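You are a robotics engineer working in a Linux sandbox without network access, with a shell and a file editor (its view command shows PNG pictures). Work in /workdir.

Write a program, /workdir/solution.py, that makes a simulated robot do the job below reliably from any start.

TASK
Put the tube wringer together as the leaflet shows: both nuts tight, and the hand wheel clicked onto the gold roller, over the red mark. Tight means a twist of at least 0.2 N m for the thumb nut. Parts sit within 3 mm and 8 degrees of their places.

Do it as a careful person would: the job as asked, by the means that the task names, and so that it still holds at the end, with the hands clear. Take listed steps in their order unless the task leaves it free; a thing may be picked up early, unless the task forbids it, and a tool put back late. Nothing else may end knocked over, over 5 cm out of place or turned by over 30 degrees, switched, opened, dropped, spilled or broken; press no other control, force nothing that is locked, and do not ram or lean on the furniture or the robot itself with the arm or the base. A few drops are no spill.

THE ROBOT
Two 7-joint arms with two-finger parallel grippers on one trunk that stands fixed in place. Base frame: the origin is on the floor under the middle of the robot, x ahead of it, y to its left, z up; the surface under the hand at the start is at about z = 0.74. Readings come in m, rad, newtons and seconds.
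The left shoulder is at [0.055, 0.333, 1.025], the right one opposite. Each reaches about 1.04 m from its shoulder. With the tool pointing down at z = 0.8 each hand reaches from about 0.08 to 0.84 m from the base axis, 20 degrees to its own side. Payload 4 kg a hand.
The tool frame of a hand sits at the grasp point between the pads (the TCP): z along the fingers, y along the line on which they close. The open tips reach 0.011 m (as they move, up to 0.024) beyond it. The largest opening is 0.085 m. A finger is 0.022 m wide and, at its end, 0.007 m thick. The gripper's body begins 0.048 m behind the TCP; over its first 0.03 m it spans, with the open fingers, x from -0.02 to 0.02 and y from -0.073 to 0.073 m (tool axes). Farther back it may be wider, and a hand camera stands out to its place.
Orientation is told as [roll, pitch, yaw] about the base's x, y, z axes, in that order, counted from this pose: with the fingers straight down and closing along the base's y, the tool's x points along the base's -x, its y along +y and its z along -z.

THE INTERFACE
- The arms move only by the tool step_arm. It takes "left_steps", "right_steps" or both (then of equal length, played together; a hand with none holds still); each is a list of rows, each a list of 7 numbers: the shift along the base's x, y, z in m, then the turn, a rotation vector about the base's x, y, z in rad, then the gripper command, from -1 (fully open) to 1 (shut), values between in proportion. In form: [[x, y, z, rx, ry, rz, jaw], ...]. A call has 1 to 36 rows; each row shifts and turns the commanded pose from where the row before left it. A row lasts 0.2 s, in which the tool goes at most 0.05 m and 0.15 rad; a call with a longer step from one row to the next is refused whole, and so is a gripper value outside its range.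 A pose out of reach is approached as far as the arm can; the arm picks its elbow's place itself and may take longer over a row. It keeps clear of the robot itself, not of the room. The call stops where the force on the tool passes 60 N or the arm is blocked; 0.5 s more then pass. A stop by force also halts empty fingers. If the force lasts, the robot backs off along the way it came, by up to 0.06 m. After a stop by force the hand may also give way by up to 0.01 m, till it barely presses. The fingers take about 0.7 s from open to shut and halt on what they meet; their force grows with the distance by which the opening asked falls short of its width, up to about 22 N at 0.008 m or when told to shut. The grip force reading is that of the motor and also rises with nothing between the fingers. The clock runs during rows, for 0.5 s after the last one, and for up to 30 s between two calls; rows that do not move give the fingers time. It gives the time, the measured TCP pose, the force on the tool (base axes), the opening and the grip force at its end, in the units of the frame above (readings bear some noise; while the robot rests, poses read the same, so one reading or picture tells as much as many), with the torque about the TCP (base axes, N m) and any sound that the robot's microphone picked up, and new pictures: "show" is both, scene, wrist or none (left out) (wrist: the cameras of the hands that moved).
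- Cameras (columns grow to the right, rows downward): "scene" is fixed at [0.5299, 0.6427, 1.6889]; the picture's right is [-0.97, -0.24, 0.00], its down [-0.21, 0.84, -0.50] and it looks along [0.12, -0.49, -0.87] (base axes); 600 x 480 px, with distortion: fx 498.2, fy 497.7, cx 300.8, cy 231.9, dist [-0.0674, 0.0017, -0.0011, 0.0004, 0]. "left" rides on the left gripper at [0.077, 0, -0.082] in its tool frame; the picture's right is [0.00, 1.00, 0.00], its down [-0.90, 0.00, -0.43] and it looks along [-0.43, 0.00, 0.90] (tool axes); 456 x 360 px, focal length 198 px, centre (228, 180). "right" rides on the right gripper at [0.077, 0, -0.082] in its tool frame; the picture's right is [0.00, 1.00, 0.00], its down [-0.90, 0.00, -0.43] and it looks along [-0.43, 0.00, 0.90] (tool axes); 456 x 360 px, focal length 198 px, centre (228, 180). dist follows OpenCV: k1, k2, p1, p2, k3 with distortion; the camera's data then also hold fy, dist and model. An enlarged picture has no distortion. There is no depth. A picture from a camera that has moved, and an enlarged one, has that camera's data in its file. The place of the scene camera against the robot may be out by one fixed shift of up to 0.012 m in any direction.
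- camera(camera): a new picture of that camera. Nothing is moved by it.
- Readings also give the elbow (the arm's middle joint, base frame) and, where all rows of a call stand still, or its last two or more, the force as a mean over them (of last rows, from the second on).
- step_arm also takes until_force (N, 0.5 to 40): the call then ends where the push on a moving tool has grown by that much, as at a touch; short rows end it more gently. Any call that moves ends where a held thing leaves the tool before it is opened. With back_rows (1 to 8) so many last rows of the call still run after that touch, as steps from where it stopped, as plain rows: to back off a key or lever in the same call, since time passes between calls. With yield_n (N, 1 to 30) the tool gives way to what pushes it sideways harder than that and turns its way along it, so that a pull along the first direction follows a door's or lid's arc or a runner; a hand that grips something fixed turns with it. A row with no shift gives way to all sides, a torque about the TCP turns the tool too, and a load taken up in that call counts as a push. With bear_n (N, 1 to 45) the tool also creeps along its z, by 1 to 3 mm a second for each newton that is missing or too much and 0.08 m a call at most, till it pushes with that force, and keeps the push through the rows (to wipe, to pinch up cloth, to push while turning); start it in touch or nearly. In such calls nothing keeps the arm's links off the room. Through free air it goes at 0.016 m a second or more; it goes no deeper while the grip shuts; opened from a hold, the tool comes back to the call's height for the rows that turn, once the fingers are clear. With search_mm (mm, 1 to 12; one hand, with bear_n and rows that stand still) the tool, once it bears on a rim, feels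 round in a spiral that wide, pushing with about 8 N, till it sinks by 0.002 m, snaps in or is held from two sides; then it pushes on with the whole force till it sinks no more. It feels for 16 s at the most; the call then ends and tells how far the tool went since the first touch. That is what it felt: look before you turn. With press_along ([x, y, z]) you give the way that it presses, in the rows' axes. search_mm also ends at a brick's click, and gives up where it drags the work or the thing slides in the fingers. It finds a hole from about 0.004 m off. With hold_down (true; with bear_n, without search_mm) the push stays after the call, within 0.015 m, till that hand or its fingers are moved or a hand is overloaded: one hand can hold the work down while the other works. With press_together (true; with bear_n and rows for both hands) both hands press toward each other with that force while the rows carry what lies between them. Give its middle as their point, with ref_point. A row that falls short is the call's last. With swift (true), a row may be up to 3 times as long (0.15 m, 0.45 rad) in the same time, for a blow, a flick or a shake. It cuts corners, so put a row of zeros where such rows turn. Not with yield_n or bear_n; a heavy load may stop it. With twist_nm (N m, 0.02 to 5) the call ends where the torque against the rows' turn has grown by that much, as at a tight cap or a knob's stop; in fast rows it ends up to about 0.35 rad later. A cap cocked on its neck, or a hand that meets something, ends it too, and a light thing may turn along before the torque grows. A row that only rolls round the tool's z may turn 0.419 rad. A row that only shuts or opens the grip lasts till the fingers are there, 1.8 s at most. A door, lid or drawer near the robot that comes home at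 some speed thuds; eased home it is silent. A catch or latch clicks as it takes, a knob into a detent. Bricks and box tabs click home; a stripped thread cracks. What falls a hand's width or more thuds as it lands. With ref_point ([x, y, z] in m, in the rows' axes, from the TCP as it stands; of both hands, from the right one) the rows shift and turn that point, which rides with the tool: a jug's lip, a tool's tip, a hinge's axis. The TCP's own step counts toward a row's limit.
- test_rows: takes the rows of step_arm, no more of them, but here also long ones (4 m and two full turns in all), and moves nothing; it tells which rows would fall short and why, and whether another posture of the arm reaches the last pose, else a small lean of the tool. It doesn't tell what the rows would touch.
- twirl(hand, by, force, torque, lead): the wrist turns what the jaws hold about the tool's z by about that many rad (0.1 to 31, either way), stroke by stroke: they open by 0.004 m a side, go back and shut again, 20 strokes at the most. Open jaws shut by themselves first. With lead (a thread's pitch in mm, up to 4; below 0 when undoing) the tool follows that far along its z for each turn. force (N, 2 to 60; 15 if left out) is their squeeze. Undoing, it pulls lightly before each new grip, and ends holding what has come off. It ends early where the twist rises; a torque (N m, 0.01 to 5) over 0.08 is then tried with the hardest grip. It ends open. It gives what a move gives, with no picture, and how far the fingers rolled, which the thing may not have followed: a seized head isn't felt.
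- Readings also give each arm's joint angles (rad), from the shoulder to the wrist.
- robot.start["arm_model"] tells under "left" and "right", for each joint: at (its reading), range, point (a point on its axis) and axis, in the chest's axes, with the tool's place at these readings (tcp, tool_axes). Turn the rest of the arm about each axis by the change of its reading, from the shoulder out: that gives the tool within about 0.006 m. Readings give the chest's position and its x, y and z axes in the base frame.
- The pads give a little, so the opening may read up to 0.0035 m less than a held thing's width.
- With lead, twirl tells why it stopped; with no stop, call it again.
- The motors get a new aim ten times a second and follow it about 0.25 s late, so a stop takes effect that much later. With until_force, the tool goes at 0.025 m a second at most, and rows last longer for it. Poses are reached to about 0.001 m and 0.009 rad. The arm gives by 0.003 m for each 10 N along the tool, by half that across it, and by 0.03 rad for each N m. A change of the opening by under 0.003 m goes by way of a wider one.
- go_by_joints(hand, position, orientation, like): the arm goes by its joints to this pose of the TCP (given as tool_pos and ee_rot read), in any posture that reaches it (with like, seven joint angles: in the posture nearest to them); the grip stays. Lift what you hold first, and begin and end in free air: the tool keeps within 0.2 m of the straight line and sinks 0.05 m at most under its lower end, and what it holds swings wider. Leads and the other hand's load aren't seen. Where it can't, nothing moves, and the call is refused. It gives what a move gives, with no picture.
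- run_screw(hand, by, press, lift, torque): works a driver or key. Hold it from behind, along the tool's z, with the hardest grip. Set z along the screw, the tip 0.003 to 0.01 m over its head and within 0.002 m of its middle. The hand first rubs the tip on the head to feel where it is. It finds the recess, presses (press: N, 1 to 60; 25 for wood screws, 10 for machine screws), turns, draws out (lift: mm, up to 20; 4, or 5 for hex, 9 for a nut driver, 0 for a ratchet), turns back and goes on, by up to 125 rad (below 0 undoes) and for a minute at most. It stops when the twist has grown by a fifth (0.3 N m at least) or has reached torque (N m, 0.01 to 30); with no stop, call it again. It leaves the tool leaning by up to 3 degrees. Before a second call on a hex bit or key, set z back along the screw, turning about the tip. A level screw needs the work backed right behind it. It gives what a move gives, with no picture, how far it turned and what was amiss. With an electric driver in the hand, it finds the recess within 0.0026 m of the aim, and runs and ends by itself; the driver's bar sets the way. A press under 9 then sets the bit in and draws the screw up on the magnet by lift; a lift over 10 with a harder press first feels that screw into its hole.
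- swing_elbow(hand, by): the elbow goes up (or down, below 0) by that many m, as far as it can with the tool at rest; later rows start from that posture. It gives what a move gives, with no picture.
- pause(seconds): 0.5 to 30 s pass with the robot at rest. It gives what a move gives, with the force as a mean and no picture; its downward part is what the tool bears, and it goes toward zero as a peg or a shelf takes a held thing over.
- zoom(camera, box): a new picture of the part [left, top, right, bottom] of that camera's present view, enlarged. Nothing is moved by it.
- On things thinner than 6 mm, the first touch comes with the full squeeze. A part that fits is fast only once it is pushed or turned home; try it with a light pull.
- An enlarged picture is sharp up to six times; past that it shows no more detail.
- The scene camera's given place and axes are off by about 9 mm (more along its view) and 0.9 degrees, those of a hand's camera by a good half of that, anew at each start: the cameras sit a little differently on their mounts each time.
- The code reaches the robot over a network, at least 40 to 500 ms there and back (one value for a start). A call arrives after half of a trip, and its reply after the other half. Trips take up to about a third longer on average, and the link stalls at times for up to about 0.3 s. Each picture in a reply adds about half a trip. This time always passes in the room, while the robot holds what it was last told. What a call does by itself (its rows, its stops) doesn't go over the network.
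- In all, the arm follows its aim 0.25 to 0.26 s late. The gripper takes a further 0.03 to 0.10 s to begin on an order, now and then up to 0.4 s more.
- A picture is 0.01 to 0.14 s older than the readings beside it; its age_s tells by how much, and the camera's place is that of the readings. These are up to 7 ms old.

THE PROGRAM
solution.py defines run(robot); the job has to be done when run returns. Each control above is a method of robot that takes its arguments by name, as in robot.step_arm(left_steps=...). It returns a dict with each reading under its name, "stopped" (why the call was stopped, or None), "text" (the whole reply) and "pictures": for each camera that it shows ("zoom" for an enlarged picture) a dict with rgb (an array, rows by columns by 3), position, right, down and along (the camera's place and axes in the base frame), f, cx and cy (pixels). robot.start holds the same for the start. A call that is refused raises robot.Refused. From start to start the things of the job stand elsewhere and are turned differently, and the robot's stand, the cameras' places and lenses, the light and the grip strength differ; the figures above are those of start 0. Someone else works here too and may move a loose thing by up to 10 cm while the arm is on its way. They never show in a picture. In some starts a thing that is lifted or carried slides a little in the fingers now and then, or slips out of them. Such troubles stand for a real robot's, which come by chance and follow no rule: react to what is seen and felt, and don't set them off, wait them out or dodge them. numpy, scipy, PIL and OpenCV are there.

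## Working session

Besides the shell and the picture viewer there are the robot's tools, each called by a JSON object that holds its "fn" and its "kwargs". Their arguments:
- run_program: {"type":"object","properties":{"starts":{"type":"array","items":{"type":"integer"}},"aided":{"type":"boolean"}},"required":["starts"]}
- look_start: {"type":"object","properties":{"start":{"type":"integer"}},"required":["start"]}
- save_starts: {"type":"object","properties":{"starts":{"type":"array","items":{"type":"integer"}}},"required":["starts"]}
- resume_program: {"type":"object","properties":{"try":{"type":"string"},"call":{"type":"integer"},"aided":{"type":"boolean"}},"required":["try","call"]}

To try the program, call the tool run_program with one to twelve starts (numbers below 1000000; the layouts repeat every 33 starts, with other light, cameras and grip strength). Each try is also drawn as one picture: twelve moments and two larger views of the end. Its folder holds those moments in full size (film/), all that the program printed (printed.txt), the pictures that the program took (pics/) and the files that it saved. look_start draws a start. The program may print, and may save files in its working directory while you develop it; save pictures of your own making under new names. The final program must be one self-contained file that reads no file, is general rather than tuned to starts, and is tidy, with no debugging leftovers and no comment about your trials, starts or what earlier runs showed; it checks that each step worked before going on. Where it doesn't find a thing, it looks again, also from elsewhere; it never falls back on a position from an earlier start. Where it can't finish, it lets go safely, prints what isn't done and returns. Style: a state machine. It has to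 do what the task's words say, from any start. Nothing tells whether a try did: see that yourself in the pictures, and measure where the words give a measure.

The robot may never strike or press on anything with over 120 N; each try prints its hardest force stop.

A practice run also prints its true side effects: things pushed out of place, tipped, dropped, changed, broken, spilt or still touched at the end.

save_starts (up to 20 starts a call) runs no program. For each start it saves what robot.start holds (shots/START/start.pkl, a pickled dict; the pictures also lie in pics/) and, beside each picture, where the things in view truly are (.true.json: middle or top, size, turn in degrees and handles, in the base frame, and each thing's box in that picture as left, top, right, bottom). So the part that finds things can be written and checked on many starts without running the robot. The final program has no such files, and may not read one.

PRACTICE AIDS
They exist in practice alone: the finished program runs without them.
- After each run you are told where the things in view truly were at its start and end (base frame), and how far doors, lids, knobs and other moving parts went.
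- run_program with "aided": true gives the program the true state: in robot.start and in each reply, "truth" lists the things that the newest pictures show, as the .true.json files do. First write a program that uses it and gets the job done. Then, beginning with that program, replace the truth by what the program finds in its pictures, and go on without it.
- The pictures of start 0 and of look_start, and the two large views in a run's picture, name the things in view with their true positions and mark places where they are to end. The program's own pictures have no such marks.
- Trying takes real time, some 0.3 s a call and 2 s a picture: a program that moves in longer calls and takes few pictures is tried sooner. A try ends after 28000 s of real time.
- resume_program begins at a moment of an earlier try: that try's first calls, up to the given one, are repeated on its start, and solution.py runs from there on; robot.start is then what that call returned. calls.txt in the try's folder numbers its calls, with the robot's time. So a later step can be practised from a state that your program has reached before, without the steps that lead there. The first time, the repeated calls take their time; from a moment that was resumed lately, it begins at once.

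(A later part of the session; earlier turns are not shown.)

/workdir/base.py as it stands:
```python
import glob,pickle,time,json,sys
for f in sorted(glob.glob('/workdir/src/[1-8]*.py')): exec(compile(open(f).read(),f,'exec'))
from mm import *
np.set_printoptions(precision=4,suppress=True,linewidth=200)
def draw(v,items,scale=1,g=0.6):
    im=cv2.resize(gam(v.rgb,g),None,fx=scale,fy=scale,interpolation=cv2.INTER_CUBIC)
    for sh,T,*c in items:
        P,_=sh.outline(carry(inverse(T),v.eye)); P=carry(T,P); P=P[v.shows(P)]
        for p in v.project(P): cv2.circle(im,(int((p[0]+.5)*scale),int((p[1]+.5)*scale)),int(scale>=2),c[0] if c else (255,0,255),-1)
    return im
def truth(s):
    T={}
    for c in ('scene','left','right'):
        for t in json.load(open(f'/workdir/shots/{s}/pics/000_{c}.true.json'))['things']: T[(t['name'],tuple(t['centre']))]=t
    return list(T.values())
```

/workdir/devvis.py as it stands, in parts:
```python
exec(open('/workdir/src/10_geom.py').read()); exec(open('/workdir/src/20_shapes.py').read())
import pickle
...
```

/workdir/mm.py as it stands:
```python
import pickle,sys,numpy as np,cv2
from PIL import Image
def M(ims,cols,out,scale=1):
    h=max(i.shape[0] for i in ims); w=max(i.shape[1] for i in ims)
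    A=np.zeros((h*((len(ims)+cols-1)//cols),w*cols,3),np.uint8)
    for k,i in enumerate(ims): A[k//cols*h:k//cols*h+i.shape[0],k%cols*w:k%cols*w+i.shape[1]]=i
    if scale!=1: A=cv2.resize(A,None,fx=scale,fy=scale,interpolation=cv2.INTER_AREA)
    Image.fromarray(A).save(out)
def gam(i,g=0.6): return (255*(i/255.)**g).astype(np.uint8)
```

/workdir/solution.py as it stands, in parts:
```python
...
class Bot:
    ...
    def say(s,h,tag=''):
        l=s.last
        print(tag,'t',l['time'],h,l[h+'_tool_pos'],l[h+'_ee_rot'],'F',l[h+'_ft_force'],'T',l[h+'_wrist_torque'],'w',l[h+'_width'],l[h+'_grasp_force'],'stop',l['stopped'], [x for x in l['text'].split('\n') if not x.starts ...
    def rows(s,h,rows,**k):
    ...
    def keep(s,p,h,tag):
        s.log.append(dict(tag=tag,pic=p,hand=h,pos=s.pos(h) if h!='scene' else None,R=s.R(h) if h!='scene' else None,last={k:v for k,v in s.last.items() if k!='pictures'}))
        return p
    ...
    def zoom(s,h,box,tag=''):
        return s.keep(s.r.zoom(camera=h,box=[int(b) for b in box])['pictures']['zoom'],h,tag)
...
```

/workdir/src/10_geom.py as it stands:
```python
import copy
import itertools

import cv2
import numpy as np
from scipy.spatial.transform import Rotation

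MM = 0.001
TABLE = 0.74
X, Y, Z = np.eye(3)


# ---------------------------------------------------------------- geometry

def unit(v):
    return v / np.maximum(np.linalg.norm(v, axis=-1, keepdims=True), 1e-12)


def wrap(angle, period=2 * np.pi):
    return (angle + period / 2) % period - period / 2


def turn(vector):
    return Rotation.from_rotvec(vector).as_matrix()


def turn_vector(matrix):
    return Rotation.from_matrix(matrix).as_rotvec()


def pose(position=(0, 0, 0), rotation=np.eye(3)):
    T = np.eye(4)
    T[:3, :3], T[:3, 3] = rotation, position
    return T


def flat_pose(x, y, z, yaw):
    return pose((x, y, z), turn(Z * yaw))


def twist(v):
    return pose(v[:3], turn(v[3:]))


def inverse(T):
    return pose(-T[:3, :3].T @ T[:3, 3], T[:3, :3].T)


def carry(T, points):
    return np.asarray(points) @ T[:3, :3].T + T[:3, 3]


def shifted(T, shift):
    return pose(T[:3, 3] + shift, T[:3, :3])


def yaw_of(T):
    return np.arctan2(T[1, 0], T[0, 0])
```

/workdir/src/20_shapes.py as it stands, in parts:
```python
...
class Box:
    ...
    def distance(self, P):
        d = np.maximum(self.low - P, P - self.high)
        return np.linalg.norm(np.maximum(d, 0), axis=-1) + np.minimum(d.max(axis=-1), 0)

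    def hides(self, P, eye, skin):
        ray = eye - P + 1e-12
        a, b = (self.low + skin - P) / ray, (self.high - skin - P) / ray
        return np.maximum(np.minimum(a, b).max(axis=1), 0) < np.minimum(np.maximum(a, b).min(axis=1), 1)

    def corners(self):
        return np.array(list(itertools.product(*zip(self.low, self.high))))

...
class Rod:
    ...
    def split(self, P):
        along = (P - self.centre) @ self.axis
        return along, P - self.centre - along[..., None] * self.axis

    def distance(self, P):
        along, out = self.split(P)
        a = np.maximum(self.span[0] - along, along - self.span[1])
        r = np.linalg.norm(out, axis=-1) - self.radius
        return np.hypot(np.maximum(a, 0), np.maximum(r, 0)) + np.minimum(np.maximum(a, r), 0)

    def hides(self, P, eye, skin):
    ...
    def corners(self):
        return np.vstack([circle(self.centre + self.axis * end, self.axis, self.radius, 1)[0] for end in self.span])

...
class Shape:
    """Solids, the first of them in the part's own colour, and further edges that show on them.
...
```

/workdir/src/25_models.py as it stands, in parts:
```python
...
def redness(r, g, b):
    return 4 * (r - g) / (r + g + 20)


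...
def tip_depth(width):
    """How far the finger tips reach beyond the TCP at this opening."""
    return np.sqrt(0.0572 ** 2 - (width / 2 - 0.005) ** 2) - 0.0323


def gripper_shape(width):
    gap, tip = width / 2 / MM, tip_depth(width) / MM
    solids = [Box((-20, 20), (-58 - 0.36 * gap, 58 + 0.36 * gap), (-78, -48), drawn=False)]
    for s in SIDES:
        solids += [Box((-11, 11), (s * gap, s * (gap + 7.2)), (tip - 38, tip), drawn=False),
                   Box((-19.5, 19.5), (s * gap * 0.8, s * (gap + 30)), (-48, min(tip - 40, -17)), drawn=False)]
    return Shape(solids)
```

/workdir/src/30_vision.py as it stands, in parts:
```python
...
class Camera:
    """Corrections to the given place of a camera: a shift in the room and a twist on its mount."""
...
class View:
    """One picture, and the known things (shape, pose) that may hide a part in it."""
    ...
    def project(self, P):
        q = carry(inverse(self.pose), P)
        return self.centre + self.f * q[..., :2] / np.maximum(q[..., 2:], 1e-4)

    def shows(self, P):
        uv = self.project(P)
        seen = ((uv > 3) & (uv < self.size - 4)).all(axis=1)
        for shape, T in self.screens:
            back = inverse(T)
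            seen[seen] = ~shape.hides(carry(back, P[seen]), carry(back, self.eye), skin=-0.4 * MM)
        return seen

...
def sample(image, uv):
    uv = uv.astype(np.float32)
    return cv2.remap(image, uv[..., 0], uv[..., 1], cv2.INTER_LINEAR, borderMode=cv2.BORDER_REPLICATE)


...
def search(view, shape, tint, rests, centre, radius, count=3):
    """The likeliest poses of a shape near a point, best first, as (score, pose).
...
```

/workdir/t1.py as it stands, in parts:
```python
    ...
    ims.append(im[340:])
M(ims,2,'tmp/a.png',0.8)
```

```bash
cd /workdir; cat > src/40_arm.py <<'E'


# ---------------------------------------------------------------- an arm

DOWN = np.diag([-1.0, 1.0, -1.0])
LENS = pose((0.0768, 0, -0.081), np.array([[0, -0.9026, -0.4305], [1, 0, 0], [0, -0.4305, 0.9026]]))
FULL_OPENING = 0.085
UPPER_ARM, FOREARM, HAND = 0.4208, 0.3143, 0.3095
FARTHEST_WRIST = 0.727
WRIST_MARGIN = 0.55


class Trouble(Exception):
    """A step did not go as meant."""


def tool_rotation(yaw, lean=np.zeros(3)):
    return turn(lean) @ turn(Z * yaw) @ DOWN


def yaw_and_lean(T):
    lean = unit(np.cross(-Z, T[:3, 2])) * np.arccos(np.clip(-T[2, 2], -1, 1))
    return yaw_of(turn(-lean) @ T[:3, :3] @ DOWN), lean


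class Arm:
    def __init__(self, robot, side):
        self.robot, self.side = robot, side
        model, chest = robot.start["arm_model"][side], np.array(robot.start["chest position"])
        self.shoulder = chest + np.r_[model["point"][0][:2], model["point"][1][2]]
        self.hand_sign = np.sign(np.dot(model["axis"][6], model["tool_axes"][2]))
        self.camera, self.offsets = Camera(), []
        self.frame = None
        self.opening = FULL_OPENING
        self.load = None
        self.read(robot.start)

    # readings

    def read(self, reply):
        def value(name):
            return np.array(reply[f"{self.side}_{name}"], float)

        self.pose = pose(value("tool_pos"), Rotation.from_euler("xyz", value("ee_rot")).as_matrix() @ DOWN)
        self.width, self.joints = float(value("width")), value("joint angles")
        self.force, self.text, self.stopped = value("ft_force"), reply["text"], reply["stopped"]

    def call(self, control, **arguments):
        try:
            self.read(getattr(self.robot, control)(**arguments))
        except self.robot.Refused as refusal:
            raise Trouble(f"{control} was refused: {refusal}") from refusal
        if self.load is not None and self.width < self.load - 5 * MM:
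            self.load = None
            raise Trouble("the part left the fingers")

    # reach

    def to_wrist(self, T):
        return T[:3, 3] - HAND * T[:3, 2] - self.shoulder

    def bearing(self, T):
        return np.arctan2(*self.to_wrist(T)[1::-1])

    def winding(self, T):
        """How far the hand is turned from the wrist's stop, between 0 and a full turn."""
        return (yaw_and_lean(T)[0] - self.bearing(T)) % (2 * np.pi)

    def stretch(self, T):
        """Above 0 where the wrist is too far away or too sharply bent."""
        out = self.to_wrist(T)
        far = np.linalg.norm(out)
        if far > FARTHEST_WRIST:
            return far - FARTHEST_WRIST
        droop = np.arccos(np.clip((far ** 2 + FOREARM ** 2 - UPPER_ARM ** 2) / (2 * far * FOREARM), -1, 1))
        forearm = turn(unit(np.cross(Z, out)) * droop) @ unit(out)
        bend = np.arccos(np.clip(forearm @ T[:3, 2], -1, 1))
        return max(far - FARTHEST_WRIST, 0.28 - far, 0.1 * (bend - 1.93))

    def strain(self, T):
        """How awkward a pose is for this arm; infinite where it can't take it."""
        stretch, spare = self.stretch(T), np.pi - abs(self.winding(T) - np.pi)
        if stretch > 0 or spare < WRIST_MARGIN:
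            return np.inf
        return (np.linalg.norm(yaw_and_lean(T)[1]) + 8 * max(stretch + 0.025, 0) + 0.6 * max(1.1 - spare, 0))

    def leaned(self, T, pivot=None):
        """The pose, leaned about a point toward the shoulder as far as it takes to reach it."""
        pivot = T[:3, 3] if pivot is None else pivot
        axis = unit(np.cross(pivot - self.shoulder, Z))
        for angle in np.arange(0, 0.9, 0.02):
            tilted = pose(pivot, turn(axis * angle)) @ shifted(T, -pivot)
            if self.stretch(tilted) < -0.005:
                break
        return tilted

    # moves

    def jaw(self):
        return float(1 - 2 * np.clip(self.opening, 0, FULL_OPENING) / FULL_OPENING)

    def step(self, rows, **options):
        self.call("step_arm", **{f"{self.side}_steps": [[*map(float, row), self.jaw()] for row in rows]}, **options)

    def rows_through(self, goals, stride):
        """Rows through these poses that turn the hand the way round that the wrist allows."""
        here, rows = self.pose, []
        yaw, lean = yaw_and_lean(here)
        wound = self.bearing(here) + np.pi - self.hand_sign * self.joints[6]
        yaw = wound + wrap(yaw - wound)
        for goal in goals:
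            goal_yaw, goal_lean = yaw_and_lean(goal)
            change = wrap(goal_yaw - yaw)
            if abs(change) > 0.1:
                change = self.bearing(goal) + self.winding(goal) - yaw
            shift = goal[:3, 3] - here[:3, 3]
            n = 1 + int(max(np.linalg.norm(shift) / stride, np.hypot(change, np.linalg.norm(goal_lean - lean)) / 0.125))
            turns = [tool_rotation(yaw + change * k, lean + (goal_lean - lean) * k) for k in np.linspace(0, 1, n + 1)]
            rows += [np.r_[shift / n, turn_vector(b @ a.T)] for a, b in zip(turns, turns[1:])]
            here, yaw, lean = goal, yaw + change, goal_lean
        return rows

    def miss(self, goal):
        """How far the fingers are from a pose, in m; a turn counts by its effect 50 mm away."""
        return max(np.linalg.norm(goal[:3, 3] - self.pose[:3, 3]),
                   0.05 * np.linalg.norm(turn_vector(goal[:3, :3] @ self.pose[:3, :3].T)))

    def move(self, *goals, stride=0.04):
        rows = self.rows_through(goals, stride)
        for first in range(0, len(rows), 36):
            self.step(rows[first:first + 36])
            if self.stopped or "out of reach" in self.text:
                break
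        if self.stopped:
            raise Trouble(f"the arm was stopped: {self.stopped}")
        if self.miss(goals[-1]) > 8 * MM:
            raise Trouble("the arm fell short")

    def settle(self, goal, tolerance):
        for _ in range(6):
            if self.miss(goal) < tolerance:
                return
            self.move(goal, stride=0.01)

    def feel(self, goal, force, stride=2 * MM, **options):
        """Moves toward a pose till something pushes back; tells whether something did."""
        self.step(self.rows_through([goal], max(stride, self.miss(goal) / 34)), until_force=force, **options)
        return bool(self.stopped)

    def grip(self, opening):
        self.opening, self.load = opening, None
        self.step([np.zeros(6)])

    def park(self):
        """Up and to its own side, with the elbow high and the wrist in the middle of its range."""
        out = np.sign(self.shoulder[1])
        spot = self.shoulder + [0.33, 0.14 * out, 0.06]
        if self.pose[2, 3] < spot[2] - 0.08:
            self.move(self.leaned(shifted(self.pose, Z * (spot[2] - 0.08 - self.pose[2, 3]))))
        self.call("go_by_joints", hand=self.side, position=spot.tolist(), orientation=[0, 0, float(np.pi)],
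                  like=[-0.4 * out * self.hand_sign, 0.2, 0, 1.6, 0, 1.3, 0])

    # pictures

    def look(self, points=None, screens=()):
        """A view from this hand's camera, enlarged to hold these points."""
        if points is None:
            picture = self.robot.camera(camera=self.side)["pictures"][self.side]
        else:
            picture = self.robot.zoom(camera=self.side, box=self.box_around(points))["pictures"]["zoom"]
        view = View(picture, self.camera, screens)
        self.offsets.append((self.pose @ LENS)[:3, 3] - view.given[:3, 3])
        if self.frame is None:
            self.camera.shift = np.median(self.offsets, axis=0)
        view.tool = shifted(view.given, self.camera.shift) @ inverse(LENS)
        view.screens.append((gripper_shape(self.width), view.tool))
        return view

    def box_around(self, points):
        start = self.robot.start["pictures"][self.side]
        size = np.array(start["rgb"].shape[1::-1])
        q = carry(inverse(self.pose @ LENS @ twist(self.camera.mount)), points)
        uv = np.clip([start["cx"], start["cy"]] + start["f"] * q[:, :2] / np.maximum(q[:, 2:], 0.02), 0, size)
        half = size / 2 * np.clip((np.ptp(uv, axis=0) / size).max(), 1 / 6, 1)
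        middle = np.clip((uv.min(axis=0) + uv.max(axis=0)) / 2, half, size - half)
        return [int(round(v)) for v in (*(middle - half), *(middle + half))]

    def viewpoint(self, target, distance, yaw, slant=0.2):
        """A pose from which the camera sees the target, this far (rad) from straight down toward the fingers."""
        sight = np.array([-np.sin(slant), 0, np.cos(slant)])
        R = tool_rotation(yaw)
        return self.leaned(pose(target - R @ (sight * distance + LENS[:3, 3]), R), pivot=target)
E
cat > src/50_kinds.py <<'E'


# ---------------------------------------------------------------- the parts, and how each is held

STAND = Shape([Box((-60, 60), (-40, 40), (0, 8))])
LEAFLET = Shape([Box((-330, 330), (0, 100), (-100, 330))])
STAND_HEIGHT = 8 * MM


def spins(axis, degrees):
    return [pose(rotation=turn(axis * np.radians(angle))) for angle in degrees]


def grasps(width, contact, floor, leans, across=Y):
    """Poses of the tool on a part: pads centred on the contact, no corner of them below the floor (mm)."""
    found = []
    for lean, flip in itertools.product(np.radians(leans), (0, np.pi)):
        R = turn(across * lean) @ turn(Z * (flip + np.arctan2(-across[0], across[1]))) @ DOWN
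        bite = min(9, (contact[2] - floor - 11 * abs(np.sin(lean))) / np.cos(lean))
        found.append((width * MM, pose(np.array(contact) * MM - R[:, 2] * (tip_depth(width * MM) - bite * MM), R)))
    return found


@dataclass(eq=False)
class Kind:
    name: str
    shape: Shape
    tint: Callable
    height: float            # of its origin as it rests on the table
    period: float            # the least turn about the vertical that leaves it looking the same
    spin: np.ndarray         # the axis about which it is round, or zeros
    turns: list              # turns that make no difference to its use
    grasps: list             # (opening, pose of the tool)
    on_stand: bool = False

    def rests(self, height):
        count = int(np.ceil(self.period * self.shape.reach / (3.5 * self.shape.cell))) or 1
        return [flat_pose(0, 0, TABLE + height, self.period * k / count) for k in range(count)]


NO_AXIS = np.zeros(3)
ROLLS = spins(X, range(-42, 43, 7))
HALF_TURNS = spins(Z, (0, 180))
ROLLER_GRASPS = grasps(25.4, (0, 0, 0), -7, (0,))

GOLD_ROLLER = Kind("gold roller", GOLD, yellowness, 12.9 * MM, 2 * np.pi, X, ROLLS, ROLLER_GRASPS, on_stand=True)
SILVER_ROLLER = Kind("silver roller", SILVER, greyness, 12.9 * MM, np.pi, X,
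                     [a @ b for a in HALF_TURNS for b in ROLLS], ROLLER_GRASPS, on_stand=True)
PRESSURE_BLOCK = Kind("pressure block", BLOCK, blackness, 15 * MM, np.pi / 2, NO_AXIS, spins(Z, range(0, 360, 90)),
                      grasps(14, (0, 0, 9.5), 2.5, range(-36, 37, 6)))
WRINGER_BRIDGE = Kind("bridge", BRIDGE, blackness, 0, np.pi, NO_AXIS, HALF_TURNS,
                      grasps(13.5, (0, 0, 18), 11, range(-30, 31, 6))
                      + grasps(35.5, (0, 0, 18), 11, range(-30, 31, 6), across=X))
THUMB_NUT = Kind("thumb nut", NUT, yellowness, 7 * MM, 0, Z, spins(Z, range(0, 360, 15)),
                 grasps(24.6, (0, 0, 2), -4, (0, 3, 6, 9, 14, 20, 26, 32, 38)))
HAND_WHEEL = Kind("hand wheel", WHEEL, redness, 20.8 * MM, 2 * np.pi, X, ROLLS,
                  grasps(41, (-2, 0, 0), -13, range(16, 49, 8)), on_stand=True)
KINDS = (GOLD_ROLLER, SILVER_ROLLER, PRESSURE_BLOCK, WRINGER_BRIDGE, THUMB_NUT, HAND_WHEEL)


@dataclass(eq=False)
class Step:
    kind: Kind
    place: tuple             # of the part's origin in the frame's axes, mm
    travel: tuple            # from its place back to where it first meets the frame, mm

    @property
    def seat(self):
        return pose(np.array(self.place) * MM)


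STEPS = (
    Step(GOLD_ROLLER, (0, 0, 35.4), (0, 0, 60)),
    Step(SILVER_ROLLER, (0, 0, 61.4), (0, 0, 34)),
    *(Step(PRESSURE_BLOCK, (POST_X * s, 0, 81.4), (0, 0, 15.6)) for s in SIDES),
    Step(WRINGER_BRIDGE, (0, 0, 96.5), (0, 0, 19.5)),
    *(Step(THUMB_NUT, (POST_X * s, STUD_Y * s, 112.5), (0, 0, 10.5)) for s in SIDES),
    Step(HAND_WHEEL, (79, 0, 35.4), (15, 0, 0)),
)


@dataclass(eq=False)
class Part:
    kind: Kind
    pose: np.ndarray
    score: float


@functools.lru_cache(maxsize=None)
def hand_spheres(opening):
    """Spheres (centres, radii) in the tool's axes that cover the hand, with room to spare on all but the pads."""
    gap, tip = opening / 2 / MM, tip_depth(opening) / MM
    spheres = [(83, 0, -92, 27), (58, -25, -165, 30), (58, 25, -165, 30)]
    spheres += [(0, 0, z, 46) for z in range(-115, -330, -35)]
    spheres += [(0, y, -66, 25) for y in np.linspace(-1, 1, 7) * (38 + 0.36 * gap)]
    for s in SIDES:
        spheres += [(x, s * (gap + y), tip - z, 0) for x in np.linspace(-11, 11, 6) for y in (0, 3.5, 7)
                    for z in (0, 4, 8, 14, 21, 28, 35)]
        spheres += [(x, s * (gap + y), tip - z, 13) for x in (-8, 8) for y, z in ((7, 47), (20, 51), (5, 60), (24, 62))]
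    spheres = np.array(spheres) * MM
    return spheres[:, :3], spheres[:, 3]


def clearance(tool, opening, obstacles):
    centres, radii = hand_spheres(round(opening, 3))
    centres = carry(tool, centres)
    gap = (centres[:, 2] - TABLE - radii).min()
    for shape, T in obstacles:
        local = carry(inverse(T), centres)
        near = np.linalg.norm(local, axis=1) < shape.reach + radii + 0.015
        if near.any():
            gap = min(gap, (shape.distance(local[near]) - radii[near]).min())
    return gap


def backed(tool, distance):
    return shifted(tool, -distance * tool[:3, 2])
E
python3 - <<'E'
s=open('/workdir/src/10_geom.py').read()
s=s.replace("import copy\nimport itertools\n","import functools\nimport itertools\nfrom dataclasses import dataclass\nfrom typing import Callable\n")
open('/workdir/src/10_geom.py','w').write(s)
E
cat > src/60_job.py <<'E'


# ---------------------------------------------------------------- the job

CARRY_HEIGHT = TABLE + 0.135
APPROACH = 0.045
SPARE_OPENING = 0.018
RELEASE_OPENING = 0.008
MOST_TROUBLES = 14


def around(T, shape, margin):
    """Corners of a box round a shape at a pose, for framing it in a picture."""
    low, high = shape.corners.min(axis=0) - margin, shape.corners.max(axis=0) + margin
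    return carry(T, np.array(list(itertools.product(*zip(low, high)))))


def patch(centre, radius):
    return np.array([[centre[0] + a * radius, centre[1] + b * radius, TABLE] for a in SIDES for b in SIDES])


@dataclass
class Grasp:
    cost: float
    arm: Arm
    width: float
    tool: np.ndarray         # in the part's axes


class Job:
    """Each state does one thing, checks it, and returns the next state."""

    def __init__(self, robot):
        self.robot = robot
        self.arms = [Arm(robot, side) for side in ("left", "right")]
        self.arm = None          # the arm that is out over the table
        self.frame = None
        self.done = []           # steps
        self.loose = []          # parts on the table
        self.stands = []
        self.part = None
        self.grasp = None
        self.in_hand = None      # the part's pose in the tool's axes
        self.spot = None         # where the part is to be set down, to be gripped anew
        self.troubles = 0

    def run(self):
        state = self.start
        while state:
            try:
                state = state()
            except Trouble as trouble:
                print(f"Trouble: {trouble}")
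                self.troubles += 1
                state = self.recover if self.troubles < MOST_TROUBLES else self.give_up

    @property
    def step(self):
        return next((step for step in STEPS if step not in self.done), None)

    # ------------------------------------------------------------ what stands where

    def frame_for(self, arm):
        return self.frame if arm.frame is None else arm.frame

    def assembly(self, arm):
        frame = self.frame_for(arm)
        return [(FRAME, frame)] + [(step.kind.shape, frame @ step.seat) for step in self.done]

    def obstacles(self, arm, without=None):
        """The wringer, the loose parts, their stand, and the space behind the frame where the leaflet leans."""
        behind = self.frame if self.frame[:2, 1] @ self.frame[:2, 3] > 0 else self.frame @ HALF_TURNS[1]
        return (self.assembly(arm) + [(STAND, T) for T in self.stands]
                + [(part.kind.shape, part.pose) for part in self.loose if part is not without]
                + [(LEAFLET, behind @ pose((0, 0.175, 0), turn(-0.5 * X)))])

    # ------------------------------------------------------------ getting about

    def use(self, arm):
        if self.arm not in (arm, None):
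            self.arm.park()
        self.arm = arm

    def travel(self, goal, *further):
        """Up, across and down, clear of everything on the table."""
        arm = self.arm
        points = np.array([[0, 0, 0.026], [0.11, 0, -0.065]])
        if arm.load is not None:
            points = np.vstack([points, carry(self.in_hand, self.part.kind.shape.corners)])

        def lifted(T):
            for _ in range(2):
                T = arm.leaned(shifted(T, Z * max(CARRY_HEIGHT - carry(T, points)[:, 2].min(), 0)))
            return T

        way = [goal] if arm.miss(goal) < 0.012 else [lifted(arm.pose), lifted(goal), goal]
        arm.move(*way, *further)

    def viewpoints(self, arm, target, distance, windings, slant=0.2):
        """Those viewpoints of a target that this arm can take, easiest first."""
        bearing = np.arctan2(*(target - arm.shoulder)[1::-1])
        poses = [arm.viewpoint(target, distance, bearing + winding, slant) for winding in windings]
        obstacles = [] if self.frame is None else self.obstacles(arm)
        return sorted((T for T in poses if arm.strain(T) < np.inf and clearance(T, FULL_OPENING, obstacles) > 0.01),
                      key=lambda T: arm.strain(T) + 0.3 * arm.miss(T))

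    def look_over(self, target, distance, radius, windings=(1.6, 3.1, 4.7)):
        """A view of the table round a point, with whichever hand gets there more easily."""
        options = [(arm.strain(T) + 0.25 * (arm is not self.arm), arm, T)
                   for arm in self.arms for T in self.viewpoints(arm, target, distance, windings)[:1]]
        if not options:
            return None
        _, arm, T = min(options, key=lambda option: option[0])
        self.use(arm)
        arm.opening = FULL_OPENING
        self.travel(T)
        return arm.look(patch(target, radius), [] if self.frame is None else self.assembly(arm))

    # ------------------------------------------------------------ finding the frame and the parts

    def start(self):
        for arm in self.arms:
            arm.park()
        return self.find_frame

    def frame_guesses(self):
        rests = [flat_pose(0, 0, TABLE, yaw) for yaw in np.arange(0, np.pi, np.pi / 30)]
        scene = View(self.robot.camera(camera="scene")["pictures"]["scene"], Camera())
        middle = scene.eye + scene.pose[:3, 2] * (TABLE - scene.eye[2]) / scene.pose[2, 2]
        yield from (T[:3, 3] for _, T in search(scene, FRAME, greenness, rests, middle, 0.45, 2))
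        for target in ((0.55, 0, TABLE), (0.5, -0.4, TABLE), (0.5, 0.4, TABLE)):
            view = self.look_over(np.array(target), 0.48, 0.45, windings=(np.pi,))
            if view:
                yield from (T[:3, 3] for _, T in search(view, FRAME, greenness, rests, target, 0.4, 1))

    def find_frame(self):
        rests = [flat_pose(0, 0, TABLE, yaw) for yaw in np.arange(0, np.pi, np.pi / 45)]
        for guess in self.frame_guesses():
            view = self.look_over(guess, 0.36, 0.14, windings=(np.pi,))
            for _, T in search(view, FRAME, greenness, rests, guess, 0.08, 1) if view else ():
                T, support = refine([view], FRAME, T, (0.01, 0.01, 0.005, 0.01, 0.01, 0.1), blur=4 * MM)
                if support > 0.5:
                    ends = [flat_pose(*T[:2, 3], TABLE, yaw_of(T) + half) for half in (0, np.pi)]
                    self.frame = max(ends, key=lambda end: red_mark_seen([view], end))
                    self.calibrate(self.arm)
                    return self.survey
        raise Trouble("the frame was not found")

    def calibrate(self, arm):
        """Views of the frame from several sides give both its pose and the camera's place on the hand."""
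        self.use(arm)
        arm.opening = FULL_OPENING
        target, views = self.frame[:3, 3] + 0.045 * Z, []
        windings = (1.1, 2.5, 3.8, 5.2)
        for winding in windings if arm.winding(arm.pose) < np.pi else windings[::-1]:
            for T in self.viewpoints(arm, target, 0.22, [winding])[:1]:
                self.travel(T)
                views.append(arm.look(around(self.frame, FRAME, 0), self.assembly(arm)[1:]))
        if len(views) < 2:
            raise Trouble(f"the {arm.side} hand gets no view of the frame")
        frame, support = refine(views, FRAME, self.frame, (0.01, 0.01, 0, 0, 0, 0.05), 7 * MM, calibrate=True)
        if support < 0.5:
            arm.camera.mount = np.zeros(6)
            raise Trouble("the views of the frame don't agree")
        self.frame = arm.frame = max((frame, frame @ HALF_TURNS[1]), key=lambda end: red_mark_seen(views, end))

    def wanted(self, kind):
        return sum(step.kind is kind and step not in self.done for step in STEPS)

    def spot_parts(self, view, kind, centre, radius):
        """Parts of a kind that a view shows near a point, best first."""
        heights = [kind.height + STAND_HEIGHT, kind.height] if kind.on_stand else [kind.height]
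        parts = []
        for _, T in search(view, kind.shape, kind.tint, kind.rests(heights[0]), centre, radius):
            fits = []
            for height in heights:
                slid = shifted(T, (T[:3, 3] - view.eye) * (TABLE + height - T[2, 3]) / (T[2, 3] - view.eye[2]))
                fits.append(self.fit_part(view, kind, slid, 1.5 * kind.shape.cell))
            part = max(fits, key=lambda fit: fit.score)
            if FRAME.distance(carry(inverse(self.frame), part.pose[:3, 3])) > 0.012 and part.score > 0.45:
                parts.append(part)
        return sorted(parts, key=lambda part: -part.score)

    def fit_part(self, view, kind, T, blur):
        spread = np.r_[0.005, 0.005, 0.002 * (view.tool is None), np.array([0, 0, 0.2]) * (1 - kind.spin)]
        T, support = refine([view], kind.shape, T, spread, blur)
        return Part(kind, T, likeness(view, kind, T, support))

    def survey(self):
        """Looks over the table round the frame and notes all loose parts."""
        sighted = []
        along = 1 if self.arm.side == "right" else -1
        for x, y in ((0.27, -0.03), (0, 0.09), (0, -0.11), (-0.27, -0.03))[::along]:
            target = carry(self.frame, (x, y, 0))
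            view = self.look_over(target, 0.34, 0.17, windings=(np.pi,))
            for kind in filter(self.wanted, KINDS if view else ()):
                sighted += self.spot_parts(view, kind, target, 0.2)
        self.loose = []
        for part in sorted(sighted, key=lambda part: -part.score):
            apart = all(other.kind.shape.distance(carry(inverse(other.pose), part.pose[:3, 3])) > 0.008
                        for other in self.loose)
            if apart and sum(other.kind is part.kind for other in self.loose) < self.wanted(part.kind):
                self.loose.append(part)
                if part.pose[2, 3] > TABLE + part.kind.height + STAND_HEIGHT / 2:
                    self.stands.append(flat_pose(*part.pose[:2, 3], TABLE, yaw_of(part.pose)))
        return self.choose

    # ------------------------------------------------------------ planning

    def pose_cost(self, arm, tool, opening, rise, obstacles):
        """The cost of working at a pose and of leaving it by this shift."""
        cost = max(arm.strain(tool), arm.strain(shifted(tool, rise)), arm.strain(backed(tool, APPROACH)))
        if cost == np.inf:
            return cost
        gap = min(clearance(T, opening, obstacles) for T in (tool, backed(tool, APPROACH / 2), backed(tool, APPROACH)))
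        return cost + 60 * max(0.004 - gap, 0) if gap > 0.0005 else np.inf

    def best_turn(self, arm, kind, T, tool, opening, rise, obstacles):
        """Of the part's equivalent poses, the cheapest one to hold with this grasp, as (cost, pose)."""
        best = (np.inf, None)
        for option in sorted((T @ S for S in kind.turns), key=lambda option: arm.strain(option @ tool)):
            if arm.strain(option @ tool) >= best[0]:
                break
            cost = self.pose_cost(arm, option @ tool, opening, rise, obstacles)
            if cost < best[0]:
                best = (cost, option)
        return best

    def plan_pick(self, arm, part, width, tool):
        return self.best_turn(arm, part.kind, part.pose, tool, width + SPARE_OPENING, 0.02 * Z,
                              self.obstacles(arm, part))

    def plan_place(self, arm, part, width, tool, spot):
        frame = self.frame_for(arm)
        goal = frame @ self.step.seat if spot is None else spot
        rise = frame[:3, :3] @ self.step.travel * MM + 0.006 * Z if spot is None else 0.02 * Z
        return self.best_turn(arm, part.kind, goal, tool, width + RELEASE_OPENING, rise, self.obstacles(arm, part))

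    def plan(self, part, spot=None):
        """The best grasp with which one arm takes the part to its place, or to a spot on the table."""
        best = Grasp(np.inf, None, 0, None)
        for arm, (width, tool) in itertools.product(self.arms, part.kind.grasps):
            lean = np.linalg.norm(yaw_and_lean(tool)[1])
            cost = 0.2 * (arm is not self.arm) + 0.3 * (arm.frame is None) + 5 * width
            if part.kind is THUMB_NUT and spot is None:
                cost += 10 * lean if lean < 0.17 else np.inf
            if cost + 2 * lean < best.cost:
                cost += self.plan_place(arm, part, width, tool, spot)[0]
            if cost + lean < best.cost:
                cost += self.plan_pick(arm, part, width, tool)[0]
                best = min(best, Grasp(cost, arm, width, tool), key=lambda grasp: grasp.cost)
        return best

    def free_spots(self, part):
        """Clear places on the table near the frame, as poses of the part."""
        others = self.obstacles(self.arm, part)
        spots = []
        for x, y in itertools.product(np.arange(-0.2, 0.21, 0.05), (-0.15, -0.11, 0, 0.1)):
            point = carry(self.frame, (x, y, part.kind.height))
            gap = min(shape.distance(carry(inverse(T), point)) for shape, T in others) - part.kind.shape.reach
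            ease = min(arm.stretch(pose(point + 0.06 * Z, DOWN)) for arm in self.arms)
            if gap > 0.025 and ease < -0.02:
                spots.append((np.linalg.norm(point - part.pose[:3, 3]) - 3 * min(gap, 0.06), point))
        return [pose(point, self.frame[:3, :3]) for _, point in sorted(spots, key=lambda spot: spot[0])]

    def choose(self):
        """Takes the next step of the leaflet and decides how its part gets there."""
        if self.step is None:
            return self.finish
        parts = [part for part in self.loose if part.kind is self.step.kind]
        if not parts:
            raise Trouble(f"no {self.step.kind.name} was seen")
        self.grasp, self.part = min(((self.plan(part), part) for part in parts), key=lambda pair: pair[0].cost)
        self.spot = None
        if self.grasp.cost > 2.0:
            self.plan_relay()
        if self.grasp.cost == np.inf:
            raise Trouble(f"no way to take the {self.part.kind.name} to its place")
        if self.grasp.arm.frame is None:
            self.calibrate(self.grasp.arm)
        self.use(self.grasp.arm)
        return self.approach

    def plan_relay(self):
        """Where a part can't go straight to its place, it is first set down where it can be gripped better."""
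        part, lying, direct = self.part, self.part.pose, self.grasp.cost
        for spot in self.free_spots(part)[:8]:
            part.pose = spot
            onward = self.plan(part).cost
            part.pose = lying
            grasp = self.plan(part, spot) if onward < direct - 0.5 else None
            if grasp and grasp.cost < np.inf:
                self.grasp, self.spot = grasp, spot
                return

    # ------------------------------------------------------------ picking

    def approach(self):
        """Goes over the part and makes sure where it lies now."""
        arm, part, grasp = self.arm, self.part, self.grasp
        kind = part.kind
        part.pose = self.plan_pick(arm, part, grasp.width, grasp.tool)[1]
        if part.pose is None:
            raise Trouble(f"no room to grip the {kind.name}")
        arm.opening = grasp.width + SPARE_OPENING
        self.travel(backed(part.pose @ grasp.tool, APPROACH))
        view = arm.look(around(part.pose, kind.shape, 0.012), self.assembly(arm))
        seen = self.fit_part(view, kind, part.pose, 3 * MM)
        if seen.score < 0.5:
            return self.find_again
        part.pose = seen.pose
        return self.pick

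    def find_again(self):
        """The part is not where it was: looks round that place, then over the whole table."""
        part = self.part
        self.loose.remove(part)
        view = self.look_over(np.r_[part.pose[:2, 3], TABLE], 0.3, 0.15)
        for seen in self.spot_parts(view, part.kind, part.pose[:3, 3], 0.15) if view else ():
            if all(np.linalg.norm(seen.pose[:3, 3] - other.pose[:3, 3]) > 0.015 for other in self.loose):
                self.loose.append(seen)
                break
        raise Trouble(f"the {part.kind.name} was not where it had been seen")

    def pick(self):
        arm, part, grasp = self.arm, self.part, self.grasp
        tool = part.pose @ grasp.tool
        arm.move(backed(tool, APPROACH - 0.005), backed(tool, 0.028), stride=0.015)
        if arm.feel(tool, 8, stride=5 * MM):
            raise Trouble(f"the fingers met something on the way to the {part.kind.name}")
        arm.settle(tool, 0.8 * MM)
        arm.grip(0)
        if not -4.5 * MM < arm.width - grasp.width < 2 * MM:
            arm.grip(grasp.width + SPARE_OPENING)
            raise Trouble(f"the fingers missed the {part.kind.name}")
        arm.load = grasp.width
        self.in_hand = centred(inverse(arm.pose) @ part.pose, grasp.tool)
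        self.loose.remove(part)
        arm.move(shifted(arm.pose, 0.02 * Z), stride=0.01)
        return self.carry_over if self.spot is None else self.set_down

    def check_hold(self):
        """Measures how the part sits in the fingers."""
        arm, kind = self.arm, self.part.kind
        view = arm.look(around(arm.pose @ self.in_hand, kind.shape, 0.005))
        axes = self.in_hand[:3, :3].T ** 2
        spread = np.r_[axes @ [1.5 * MM, 0.3 * MM, 0.4 * MM], axes @ [0.01, 0.03, 0.01] * (1 - kind.spin)]
        T, support = refine([view], kind.shape, view.tool @ self.in_hand, spread, 1.5 * MM)
        self.in_hand = inverse(view.tool) @ T

    def set_down(self):
        arm, part = self.arm, self.part
        goal = self.plan_place(arm, part, self.grasp.width, inverse(self.in_hand), self.spot)[1]
        tool = goal @ inverse(self.in_hand)
        self.travel(shifted(tool, 0.015 * Z))
        arm.feel(shifted(tool, -0.003 * Z), 3)
        part.pose = goal
        self.let_go()
        self.loose.append(part)
        return self.choose

    def let_go(self):
        self.arm.grip(self.grasp.width + RELEASE_OPENING)
        self.arm.move(backed(self.arm.pose, APPROACH), stride=0.015)

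    # ------------------------------------------------------------ fitting

    def carry_over(self):
        arm, step = self.arm, self.step
        self.seat = self.plan_place(arm, self.part, self.grasp.width, inverse(self.in_hand), None)[1]
        if self.seat is None:
            raise Trouble(f"no room to fit the {step.kind.name}")
        self.out = unit(arm.frame[:3, :3] @ step.travel)
        self.mouth = np.linalg.norm(step.travel) * MM
        self.travel(self.tool_at(self.mouth + 0.006))
        self.check_hold()
        return self.insert

    def tool_at(self, distance):
        """The tool's pose that holds the part this far out of its place."""
        return shifted(self.seat, self.out * distance) @ inverse(self.in_hand)

    def distance_out(self):
        return (self.arm.pose @ self.in_hand - self.seat)[:3, 3] @ self.out

    def insert(self):
        arm, step = self.arm, self.step
        for attempt in range(6):
            arm.move(self.tool_at(self.mouth + 0.002), stride=0.01)
            arm.settle(self.tool_at(self.mouth + 0.002), 0.5 * MM)
            arm.feel(self.tool_at(-0.003), 5)
            if self.distance_out() < self.mouth - 0.002:
                break
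        else:
            raise Trouble(f"the {step.kind.name} does not go in")
        if step.kind is THUMB_NUT:
            return self.tighten
        if step.kind is HAND_WHEEL:
            return self.click_on
        self.let_go()
        self.done.append(step)
        return self.choose

    def tighten(self):
        arm = self.arm
        arm.load = None
        for _ in range(3):
            arm.call("twirl", hand=arm.side, by=31, force=15, torque=0.35, lead=1.0)
            if "twist" in arm.text.lower():
                break
        self.let_go()
        self.done.append(self.step)
        return self.choose

    def click_on(self):
        arm = self.arm
        arm.feel(self.tool_at(-0.012), 25)
        self.let_go()
        self.done.append(self.step)
        return self.choose

    def recover(self):
        return None

    def give_up(self):
        return None

    def finish(self):
        self.arm.park()
        return None


def centred(in_hand, tool):
    """The part's pose in the tool's axes once the pads have squared it and pushed it to their middle."""
    meant = inverse(tool)
    pitch = turn_vector(in_hand[:3, :3] @ meant[:3, :3].T)[1]
    return pose((in_hand[0, 3], meant[1, 3], in_hand[2, 3]), turn(Y * pitch) @ meant[:3, :3])


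def red_mark_seen(views, frame):
    """How red the place of the mark looks if the frame stands so."""
    points = carry(frame, np.array([(x, y, 8.3) for x in range(74, 97, 4) for y in range(-9, 10, 6)]) * MM)
    values = [np.zeros(1)]
    for view in views:
        seen = view.shows(points) & ~FRAME.hides(carry(inverse(frame), points), carry(inverse(frame), view.eye))
        if seen.any():
            values.append(redness(*sample(view.rgb, view.project(points[seen])[None])[0].astype(float).T))
    return np.concatenate(values).mean()


def likeness(view, kind, T, support):
    return support


def run(robot):
    Job(robot).run()
E
cat > src/90_dev.py <<'E'


# ================================================================ DEV
import pickle, time
np.set_printoptions(precision=2, suppress=True, linewidth=220)
LOG = []; TRUTH = {}; JOB = []; VERBOSE = 1
def _short(T): return f"({T[0,3]:.4f},{T[1,3]:.4f},{T[2,3]:.4f},{np.degrees(yaw_of(T)):.1f})"
_read = Arm.read
def read(self, reply):
    _read(self, reply); self.time = reply['time']
    extra = [x for x in reply['text'].split('\n') if not x.startswith(('left_', 'right_', 'chest', 'time')) and 'allow a turn' not in x]
    if extra and VERBOSE: print('     >', f"{reply['time']:.0f}s", 'F', self.force, 'T', reply[self.side + '_wrist_torque'], 'w', self.width, ' | '.join(extra)[:420])
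Arm.read = read
_look = Arm.look
def look(self, points=None, screens=()):
    v = _look(self, points, screens); j = JOB[0]
    LOG.append(dict(state=j.now, rgb=v.rgb, given=v.given, f=v.f, centre=v.centre, side=self.side, tool=v.tool, width=self.width, reading=self.pose,
                    mount=self.camera.mount.copy(), shift=self.camera.shift.copy(), frame=j.frame, done=[STEPS.index(s) for s in j.done], fits=[]))
    v.index = len(LOG) - 1
    return v
Arm.look = look
_refine = refine
SHAPES = dict(FRAME=FRAME, GOLD=GOLD, SILVER=SILVER, BLOCK=BLOCK, BRIDGE=BRIDGE, NUT=NUT, WHEEL=WHEEL)
def refine(views, shape, T, spread, blur=2 * MM, calibrate=False):
    T2, s = _refine(views, shape, T, spread, blur, calibrate)
    name = next((k for k, v in SHAPES.items() if v is shape), 'other')
    for v in views:
        if hasattr(v, 'index'): LOG[v.index]['fits'].append((name, T, T2, s)); LOG[v.index]['mount'] = v.camera.mount.copy(); LOG[v.index]['shift'] = v.camera.shift.copy()
    if JOB[0].now not in ('survey',) and VERBOSE:
        d = inverse(T) @ T2
        print(f"    fit#{getattr(views[0], 'index', '')} {name} s={s:.2f} {_short(T2)} d={d[:3,3]*1000} {np.degrees(turn_vector(d[:3,:3]))}", views[0].camera.mount * 1000 if calibrate else '')
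    return T2, s
_feel = Arm.feel
def feel(self, goal, force, stride=2 * MM, **o):
    j = JOB[0]
    def where():
        if self.load is None or j.spot is not None or not hasattr(j, 'seat') or j.seat is None: return (self.pose - goal)[:3, 3] * 1000
        return self.frame[:3, :3].T @ (self.pose @ j.in_hand - j.seat)[:3, 3] * 1000
    a = where(); r = _feel(self, goal, force, stride, **o)
    if VERBOSE: print('    feel', a, '->', where(), 'F', self.force)
    return r
Arm.feel = feel
def _wrap(name):
    f = getattr(Job, name)
    def g(self, *a, **k):
        old = getattr(self, 'now', ''); self.now = name; t = time.process_time()
        try:
            return f(self, *a, **k)
        finally:
            info = ''
            if name in ('survey', 'find_again'): info = '; '.join(f"{p.kind.name} {p.score:.2f} {_short(p.pose)}" for p in self.loose)
            if name == 'choose' and self.step and self.grasp and self.grasp.arm: info = f"{self.step.kind.name} {self.grasp.arm.side} cost {self.grasp.cost:.2f} lean {np.degrees(np.linalg.norm(yaw_and_lean(self.grasp.tool)[1])):.0f} spot {None if self.spot is None else _short(self.spot)}"
            if name in ('pick', 'carry_over', 'start'): a_ = self.arm or self.arms[1]; info = f"w {a_.width} q {a_.joints}"
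            print(f"{name} t={max(a.time for a in self.arms):.0f} cpu={time.process_time()-t:.1f} {info}"); self.now = old
    setattr(Job, name, g)
for _n in STATES: _wrap(_n)
def run(robot):
    j = Job(robot); JOB.append(j); j.now = ''
    try:
        j.run()
    finally:
        for l in LOG: l['rgb'] = cv2.imencode('.png', l['rgb'])[1]
        pickle.dump(LOG, open('log.pkl', 'wb'))
E
cat > build.sh <<'E'
#!/bin/bash
cd /workdir
if [ "$1" = final ]; then cat src/[1-8]*.py > solution.py; else
cat src/[1-8]*.py > solution.py
python3 - >> solution.py <<'P'
import re,glob
s=''.join(open(f).read() for f in sorted(glob.glob('src/[6-8]*.py')))
names=set(re.findall(r'return self\.(\w+)(?: if|$)',s,re.M))|set(re.findall(r'else self\.(\w+)$',s,re.M))|{'start','calibrate','recover','give_up'}
print('\nSTATES =',sorted(n for n in names if re.search(r'def %s\('%n,s) and n not in('step',)))
P
cat src/90_dev.py $1 >> solution.py; fi
python3 -c "import ast;ast.parse(open('solution.py').read())" && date
E
chmod +x build.sh; ./build.sh; grep STATES solution.py
```

```text
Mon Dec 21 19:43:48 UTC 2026
STATES = ['approach', 'calibrate', 'carry_over', 'choose', 'click_on', 'find_again', 'find_frame', 'finish', 'give_up', 'insert', 'pick', 'recover', 'set_down', 'start', 'survey', 'tighten']
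for _n in STATES: _wrap(_n)
```

{"fn": "run_program", "kwargs": {"starts": [1], "aided": true}}

```text
start 1: the program ran to its end; ended at 127 s after 35 calls; force stops 0; side effects: none; picture: runs/006_start1/film.png
truly, at the start (base frame, m): gold roller middle [0.515, -0.259, 0.761], turned 16.0 degrees; silver roller middle [0.579, -0.273, 0.761], turned -14.0 degrees; pressure block middle [0.591, -0.105, 0.755], turned -169.0 degrees; pressure block middle [0.368, -0.053, 0.755], turned -20.0 degrees; wringer bridge middle [0.458, 0.206, 0.752], turned -96.0 degrees; hand wheel middle [0.647, -0.3, 0.769], turned 158.0 degrees; thumb nut middle [0.591, -0.013, 0.747], turned 9.0 degrees; thumb nut middle [0.635, -0.062, 0.747], turned -5.0 degrees; roller rest middle [0.584, -0.274, 0.746], turned -112.0 degrees
truly, at the end (base frame, m): gold roller middle [0.515, -0.259, 0.761], turned 16.0 degrees; silver roller middle [0.579, -0.273, 0.761], turned -14.0 degrees; pressure block middle [0.591, -0.105, 0.755], turned -169.0 degrees; pressure block middle [0.368, -0.053, 0.755], turned -20.0 degrees; wringer bridge middle [0.458, 0.206, 0.752], turned -96.0 degrees; hand wheel middle [0.647, -0.3, 0.769], turned 158.0 degrees; thumb nut middle [0.591, -0.013, 0.747], turned 9.0 degrees; thumb nut middle [0.635, -0.062, 0.747], turned -5.0 degrees; roller rest middle [0.584, -0.274, 0.746], turned -112.0 degrees; crimson swatch middle [0.504, 0.627, 0.75], turned -96.0 degrees; green painting middle [0.556, -0.6, 0.748], turned -93.0 degrees; navy swatch middle [0.573, 0.628, 0.75], turned -96.0 degrees; blue painting middle [0.426, -0.6, 0.748], turned -86.0 degrees; orange swatch middle [0.635, 0.626, 0.75], turned -94.0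 degrees
start t=14 cpu=0.0 w 0.0854 q [-0.76  0.13 -0.41  1.6   0.05  1.42  0.35]
    fit#0 FRAME s=0.74 (0.5184,-0.0318,0.7418,89.9) d=[-2.47 -0.33  1.82] [-0.15 -0.02  1.85] 
    fit#1 FRAME s=0.76 (0.5161,-0.0253,0.7400,-90.5) d=[-6.47 -2.36 -0.  ] [ 0.   -0.   -0.37] [-3.56  3.96  4.22 -1.14 -1.51  8.59]
calibrate t=40 cpu=1.0 
find_frame t=40 cpu=3.5 
survey t=89 cpu=37.8 thumb nut 0.94 (0.6346,-0.0620,0.7470,-0.0); bridge 0.88 (0.4579,0.2062,0.7400,83.7); thumb nut 0.84 (0.5912,-0.0143,0.7470,0.0); pressure block 0.78 (0.3677,-0.0533,0.7550,75.6); pressure block 0.76 (0.5902,-0.1044,0.7550,16.5); hand wheel 0.67 (0.2931,0.0705,0.7688,-59.6); gold roller 0.65 (0.5223,-0.2483,0.7529,-111.9); silver roller 0.58 (0.5804,-0.2710,0.7529,67.8)
    fit#9 FRAME s=0.71 (0.5161,-0.0252,0.7400,-90.2) d=[-0.1  -0.01 -0.  ] [ 0.   -0.    0.35] [ 2.16 -1.51 -2.51 -9.52 -0.56 -3.4 ]
calibrate t=116 cpu=0.8 
choose t=116 cpu=0.8 gold roller right cost 0.43 lean 0 spot None
    fit#13 GOLD s=0.46 (0.5171,-0.2500,0.7529,-113.1) d=[ 3.55 -4.24  0.  ] [ 0.   -0.   -1.15] 
approach t=122 cpu=0.2 
    fit#14 GOLD s=0.63 (0.5188,-0.2488,0.7609,-112.4) d=[ 0.35  0.59 -0.  ] [-0. -0. -2.] 
    fit#14 GOLD s=0.57 (0.5170,-0.2487,0.7529,-112.9) d=[-0.05  0.69  0.  ] [-0.   -0.   -2.54] 
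    fit#14 GOLD s=0.23 (0.4638,-0.0898,0.7609,-90.4) d=[-6.52  1.37  0.  ] [-0.   -0.    0.77] 
    fit#14 GOLD s=0.14 (0.4601,-0.0866,0.7529,-90.0) d=[-5.52  1.22  0.  ] [ 0.   -0.    1.25] 
    fit#14 GOLD s=0.24 (0.6057,-0.2637,0.7609,63.0) d=[-0.46  2.67  0.  ] [ 0.   -0.   -4.16] 
    fit#14 GOLD s=0.22 (0.6056,-0.2629,0.7529,61.5) d=[0.61 3.95 0.  ] [-0.   -0.   -5.72] 
find_again t=126 cpu=3.4 thumb nut 0.94 (0.6346,-0.0620,0.7470,-0.0); bridge 0.88 (0.4579,0.2062,0.7400,83.7); thumb nut 0.84 (0.5912,-0.0143,0.7470,0.0); pressure block 0.78 (0.3677,-0.0533,0.7550,75.6); pressure block 0.76 (0.5902,-0.1044,0.7550,16.5); hand wheel 0.67 (0.2931,0.0705,0.7688,-59.6); silver roller 0.58 (0.5804,-0.2710,0.7529,67.8); gold roller 0.63 (0.5188,-0.2488,0.7609,-112.4)
Trouble: the gold roller was not where it had been seen
recover t=126 cpu=0.0
```

```bash
cd /workdir; cat >> base.py <<'E'
SHAPES = dict(FRAME=FRAME, GOLD=GOLD, SILVER=SILVER, BLOCK=BLOCK, BRIDGE=BRIDGE, NUT=NUT, WHEEL=WHEEL)
def load(run):
    d=glob.glob(f'/workdir/runs/{int(run):03d}_*')[0]
    return pickle.load(open(d+'/log.pkl','rb'))
def mkview(l,assembly=True):
    R=l['given'][:3,:3]; cam=Camera(); cam.mount=l['mount'].copy(); cam.shift=l['shift'].copy()
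    v=View(dict(rgb=cv2.imdecode(l['rgb'],1),f=l['f'],cx=l['centre'][0]+.5,cy=l['centre'][1]+.5,right=R[:,0],down=R[:,1],along=R[:,2],position=l['given'][:3,3]),cam)
    v.tool=l['tool']; v.screens=[(gripper_shape(l['width']),l['tool'])]
    if assembly and l['frame'] is not None and l['state'] not in('calibrate','find_frame'): v.screens+=[(FRAME,l['frame'])]+[(STEPS[k].kind.shape,l['frame']@STEPS[k].seat) for k in l['done']]
    return v
E
cat > sv.py <<'E'
from base import *
L=load(sys.argv[1]); ims=[]; sc=float(sys.argv[2]); cols=int(sys.argv[3])
for k in sys.argv[4:]:
    l=L[int(k)]; v=mkview(l,False); fits=[f for f in l['fits'] if f[0] in SHAPES]
    fits=[f for f in fits if f[3]>0.55] or sorted(fits,key=lambda f:-f[3])[:1]
    im=draw(v,[(SHAPES[f[0]],f[2]) for f in fits],sc); cv2.putText(im,f"{k} {l['state']}",(5,15),0,0.5,(0,255,255),1); ims.append(im)
M(ims,cols,'tmp/a.png')
E
python3 sv.py 6 1 3 5 6 7 8 13 14
```

```text
(no output)
```

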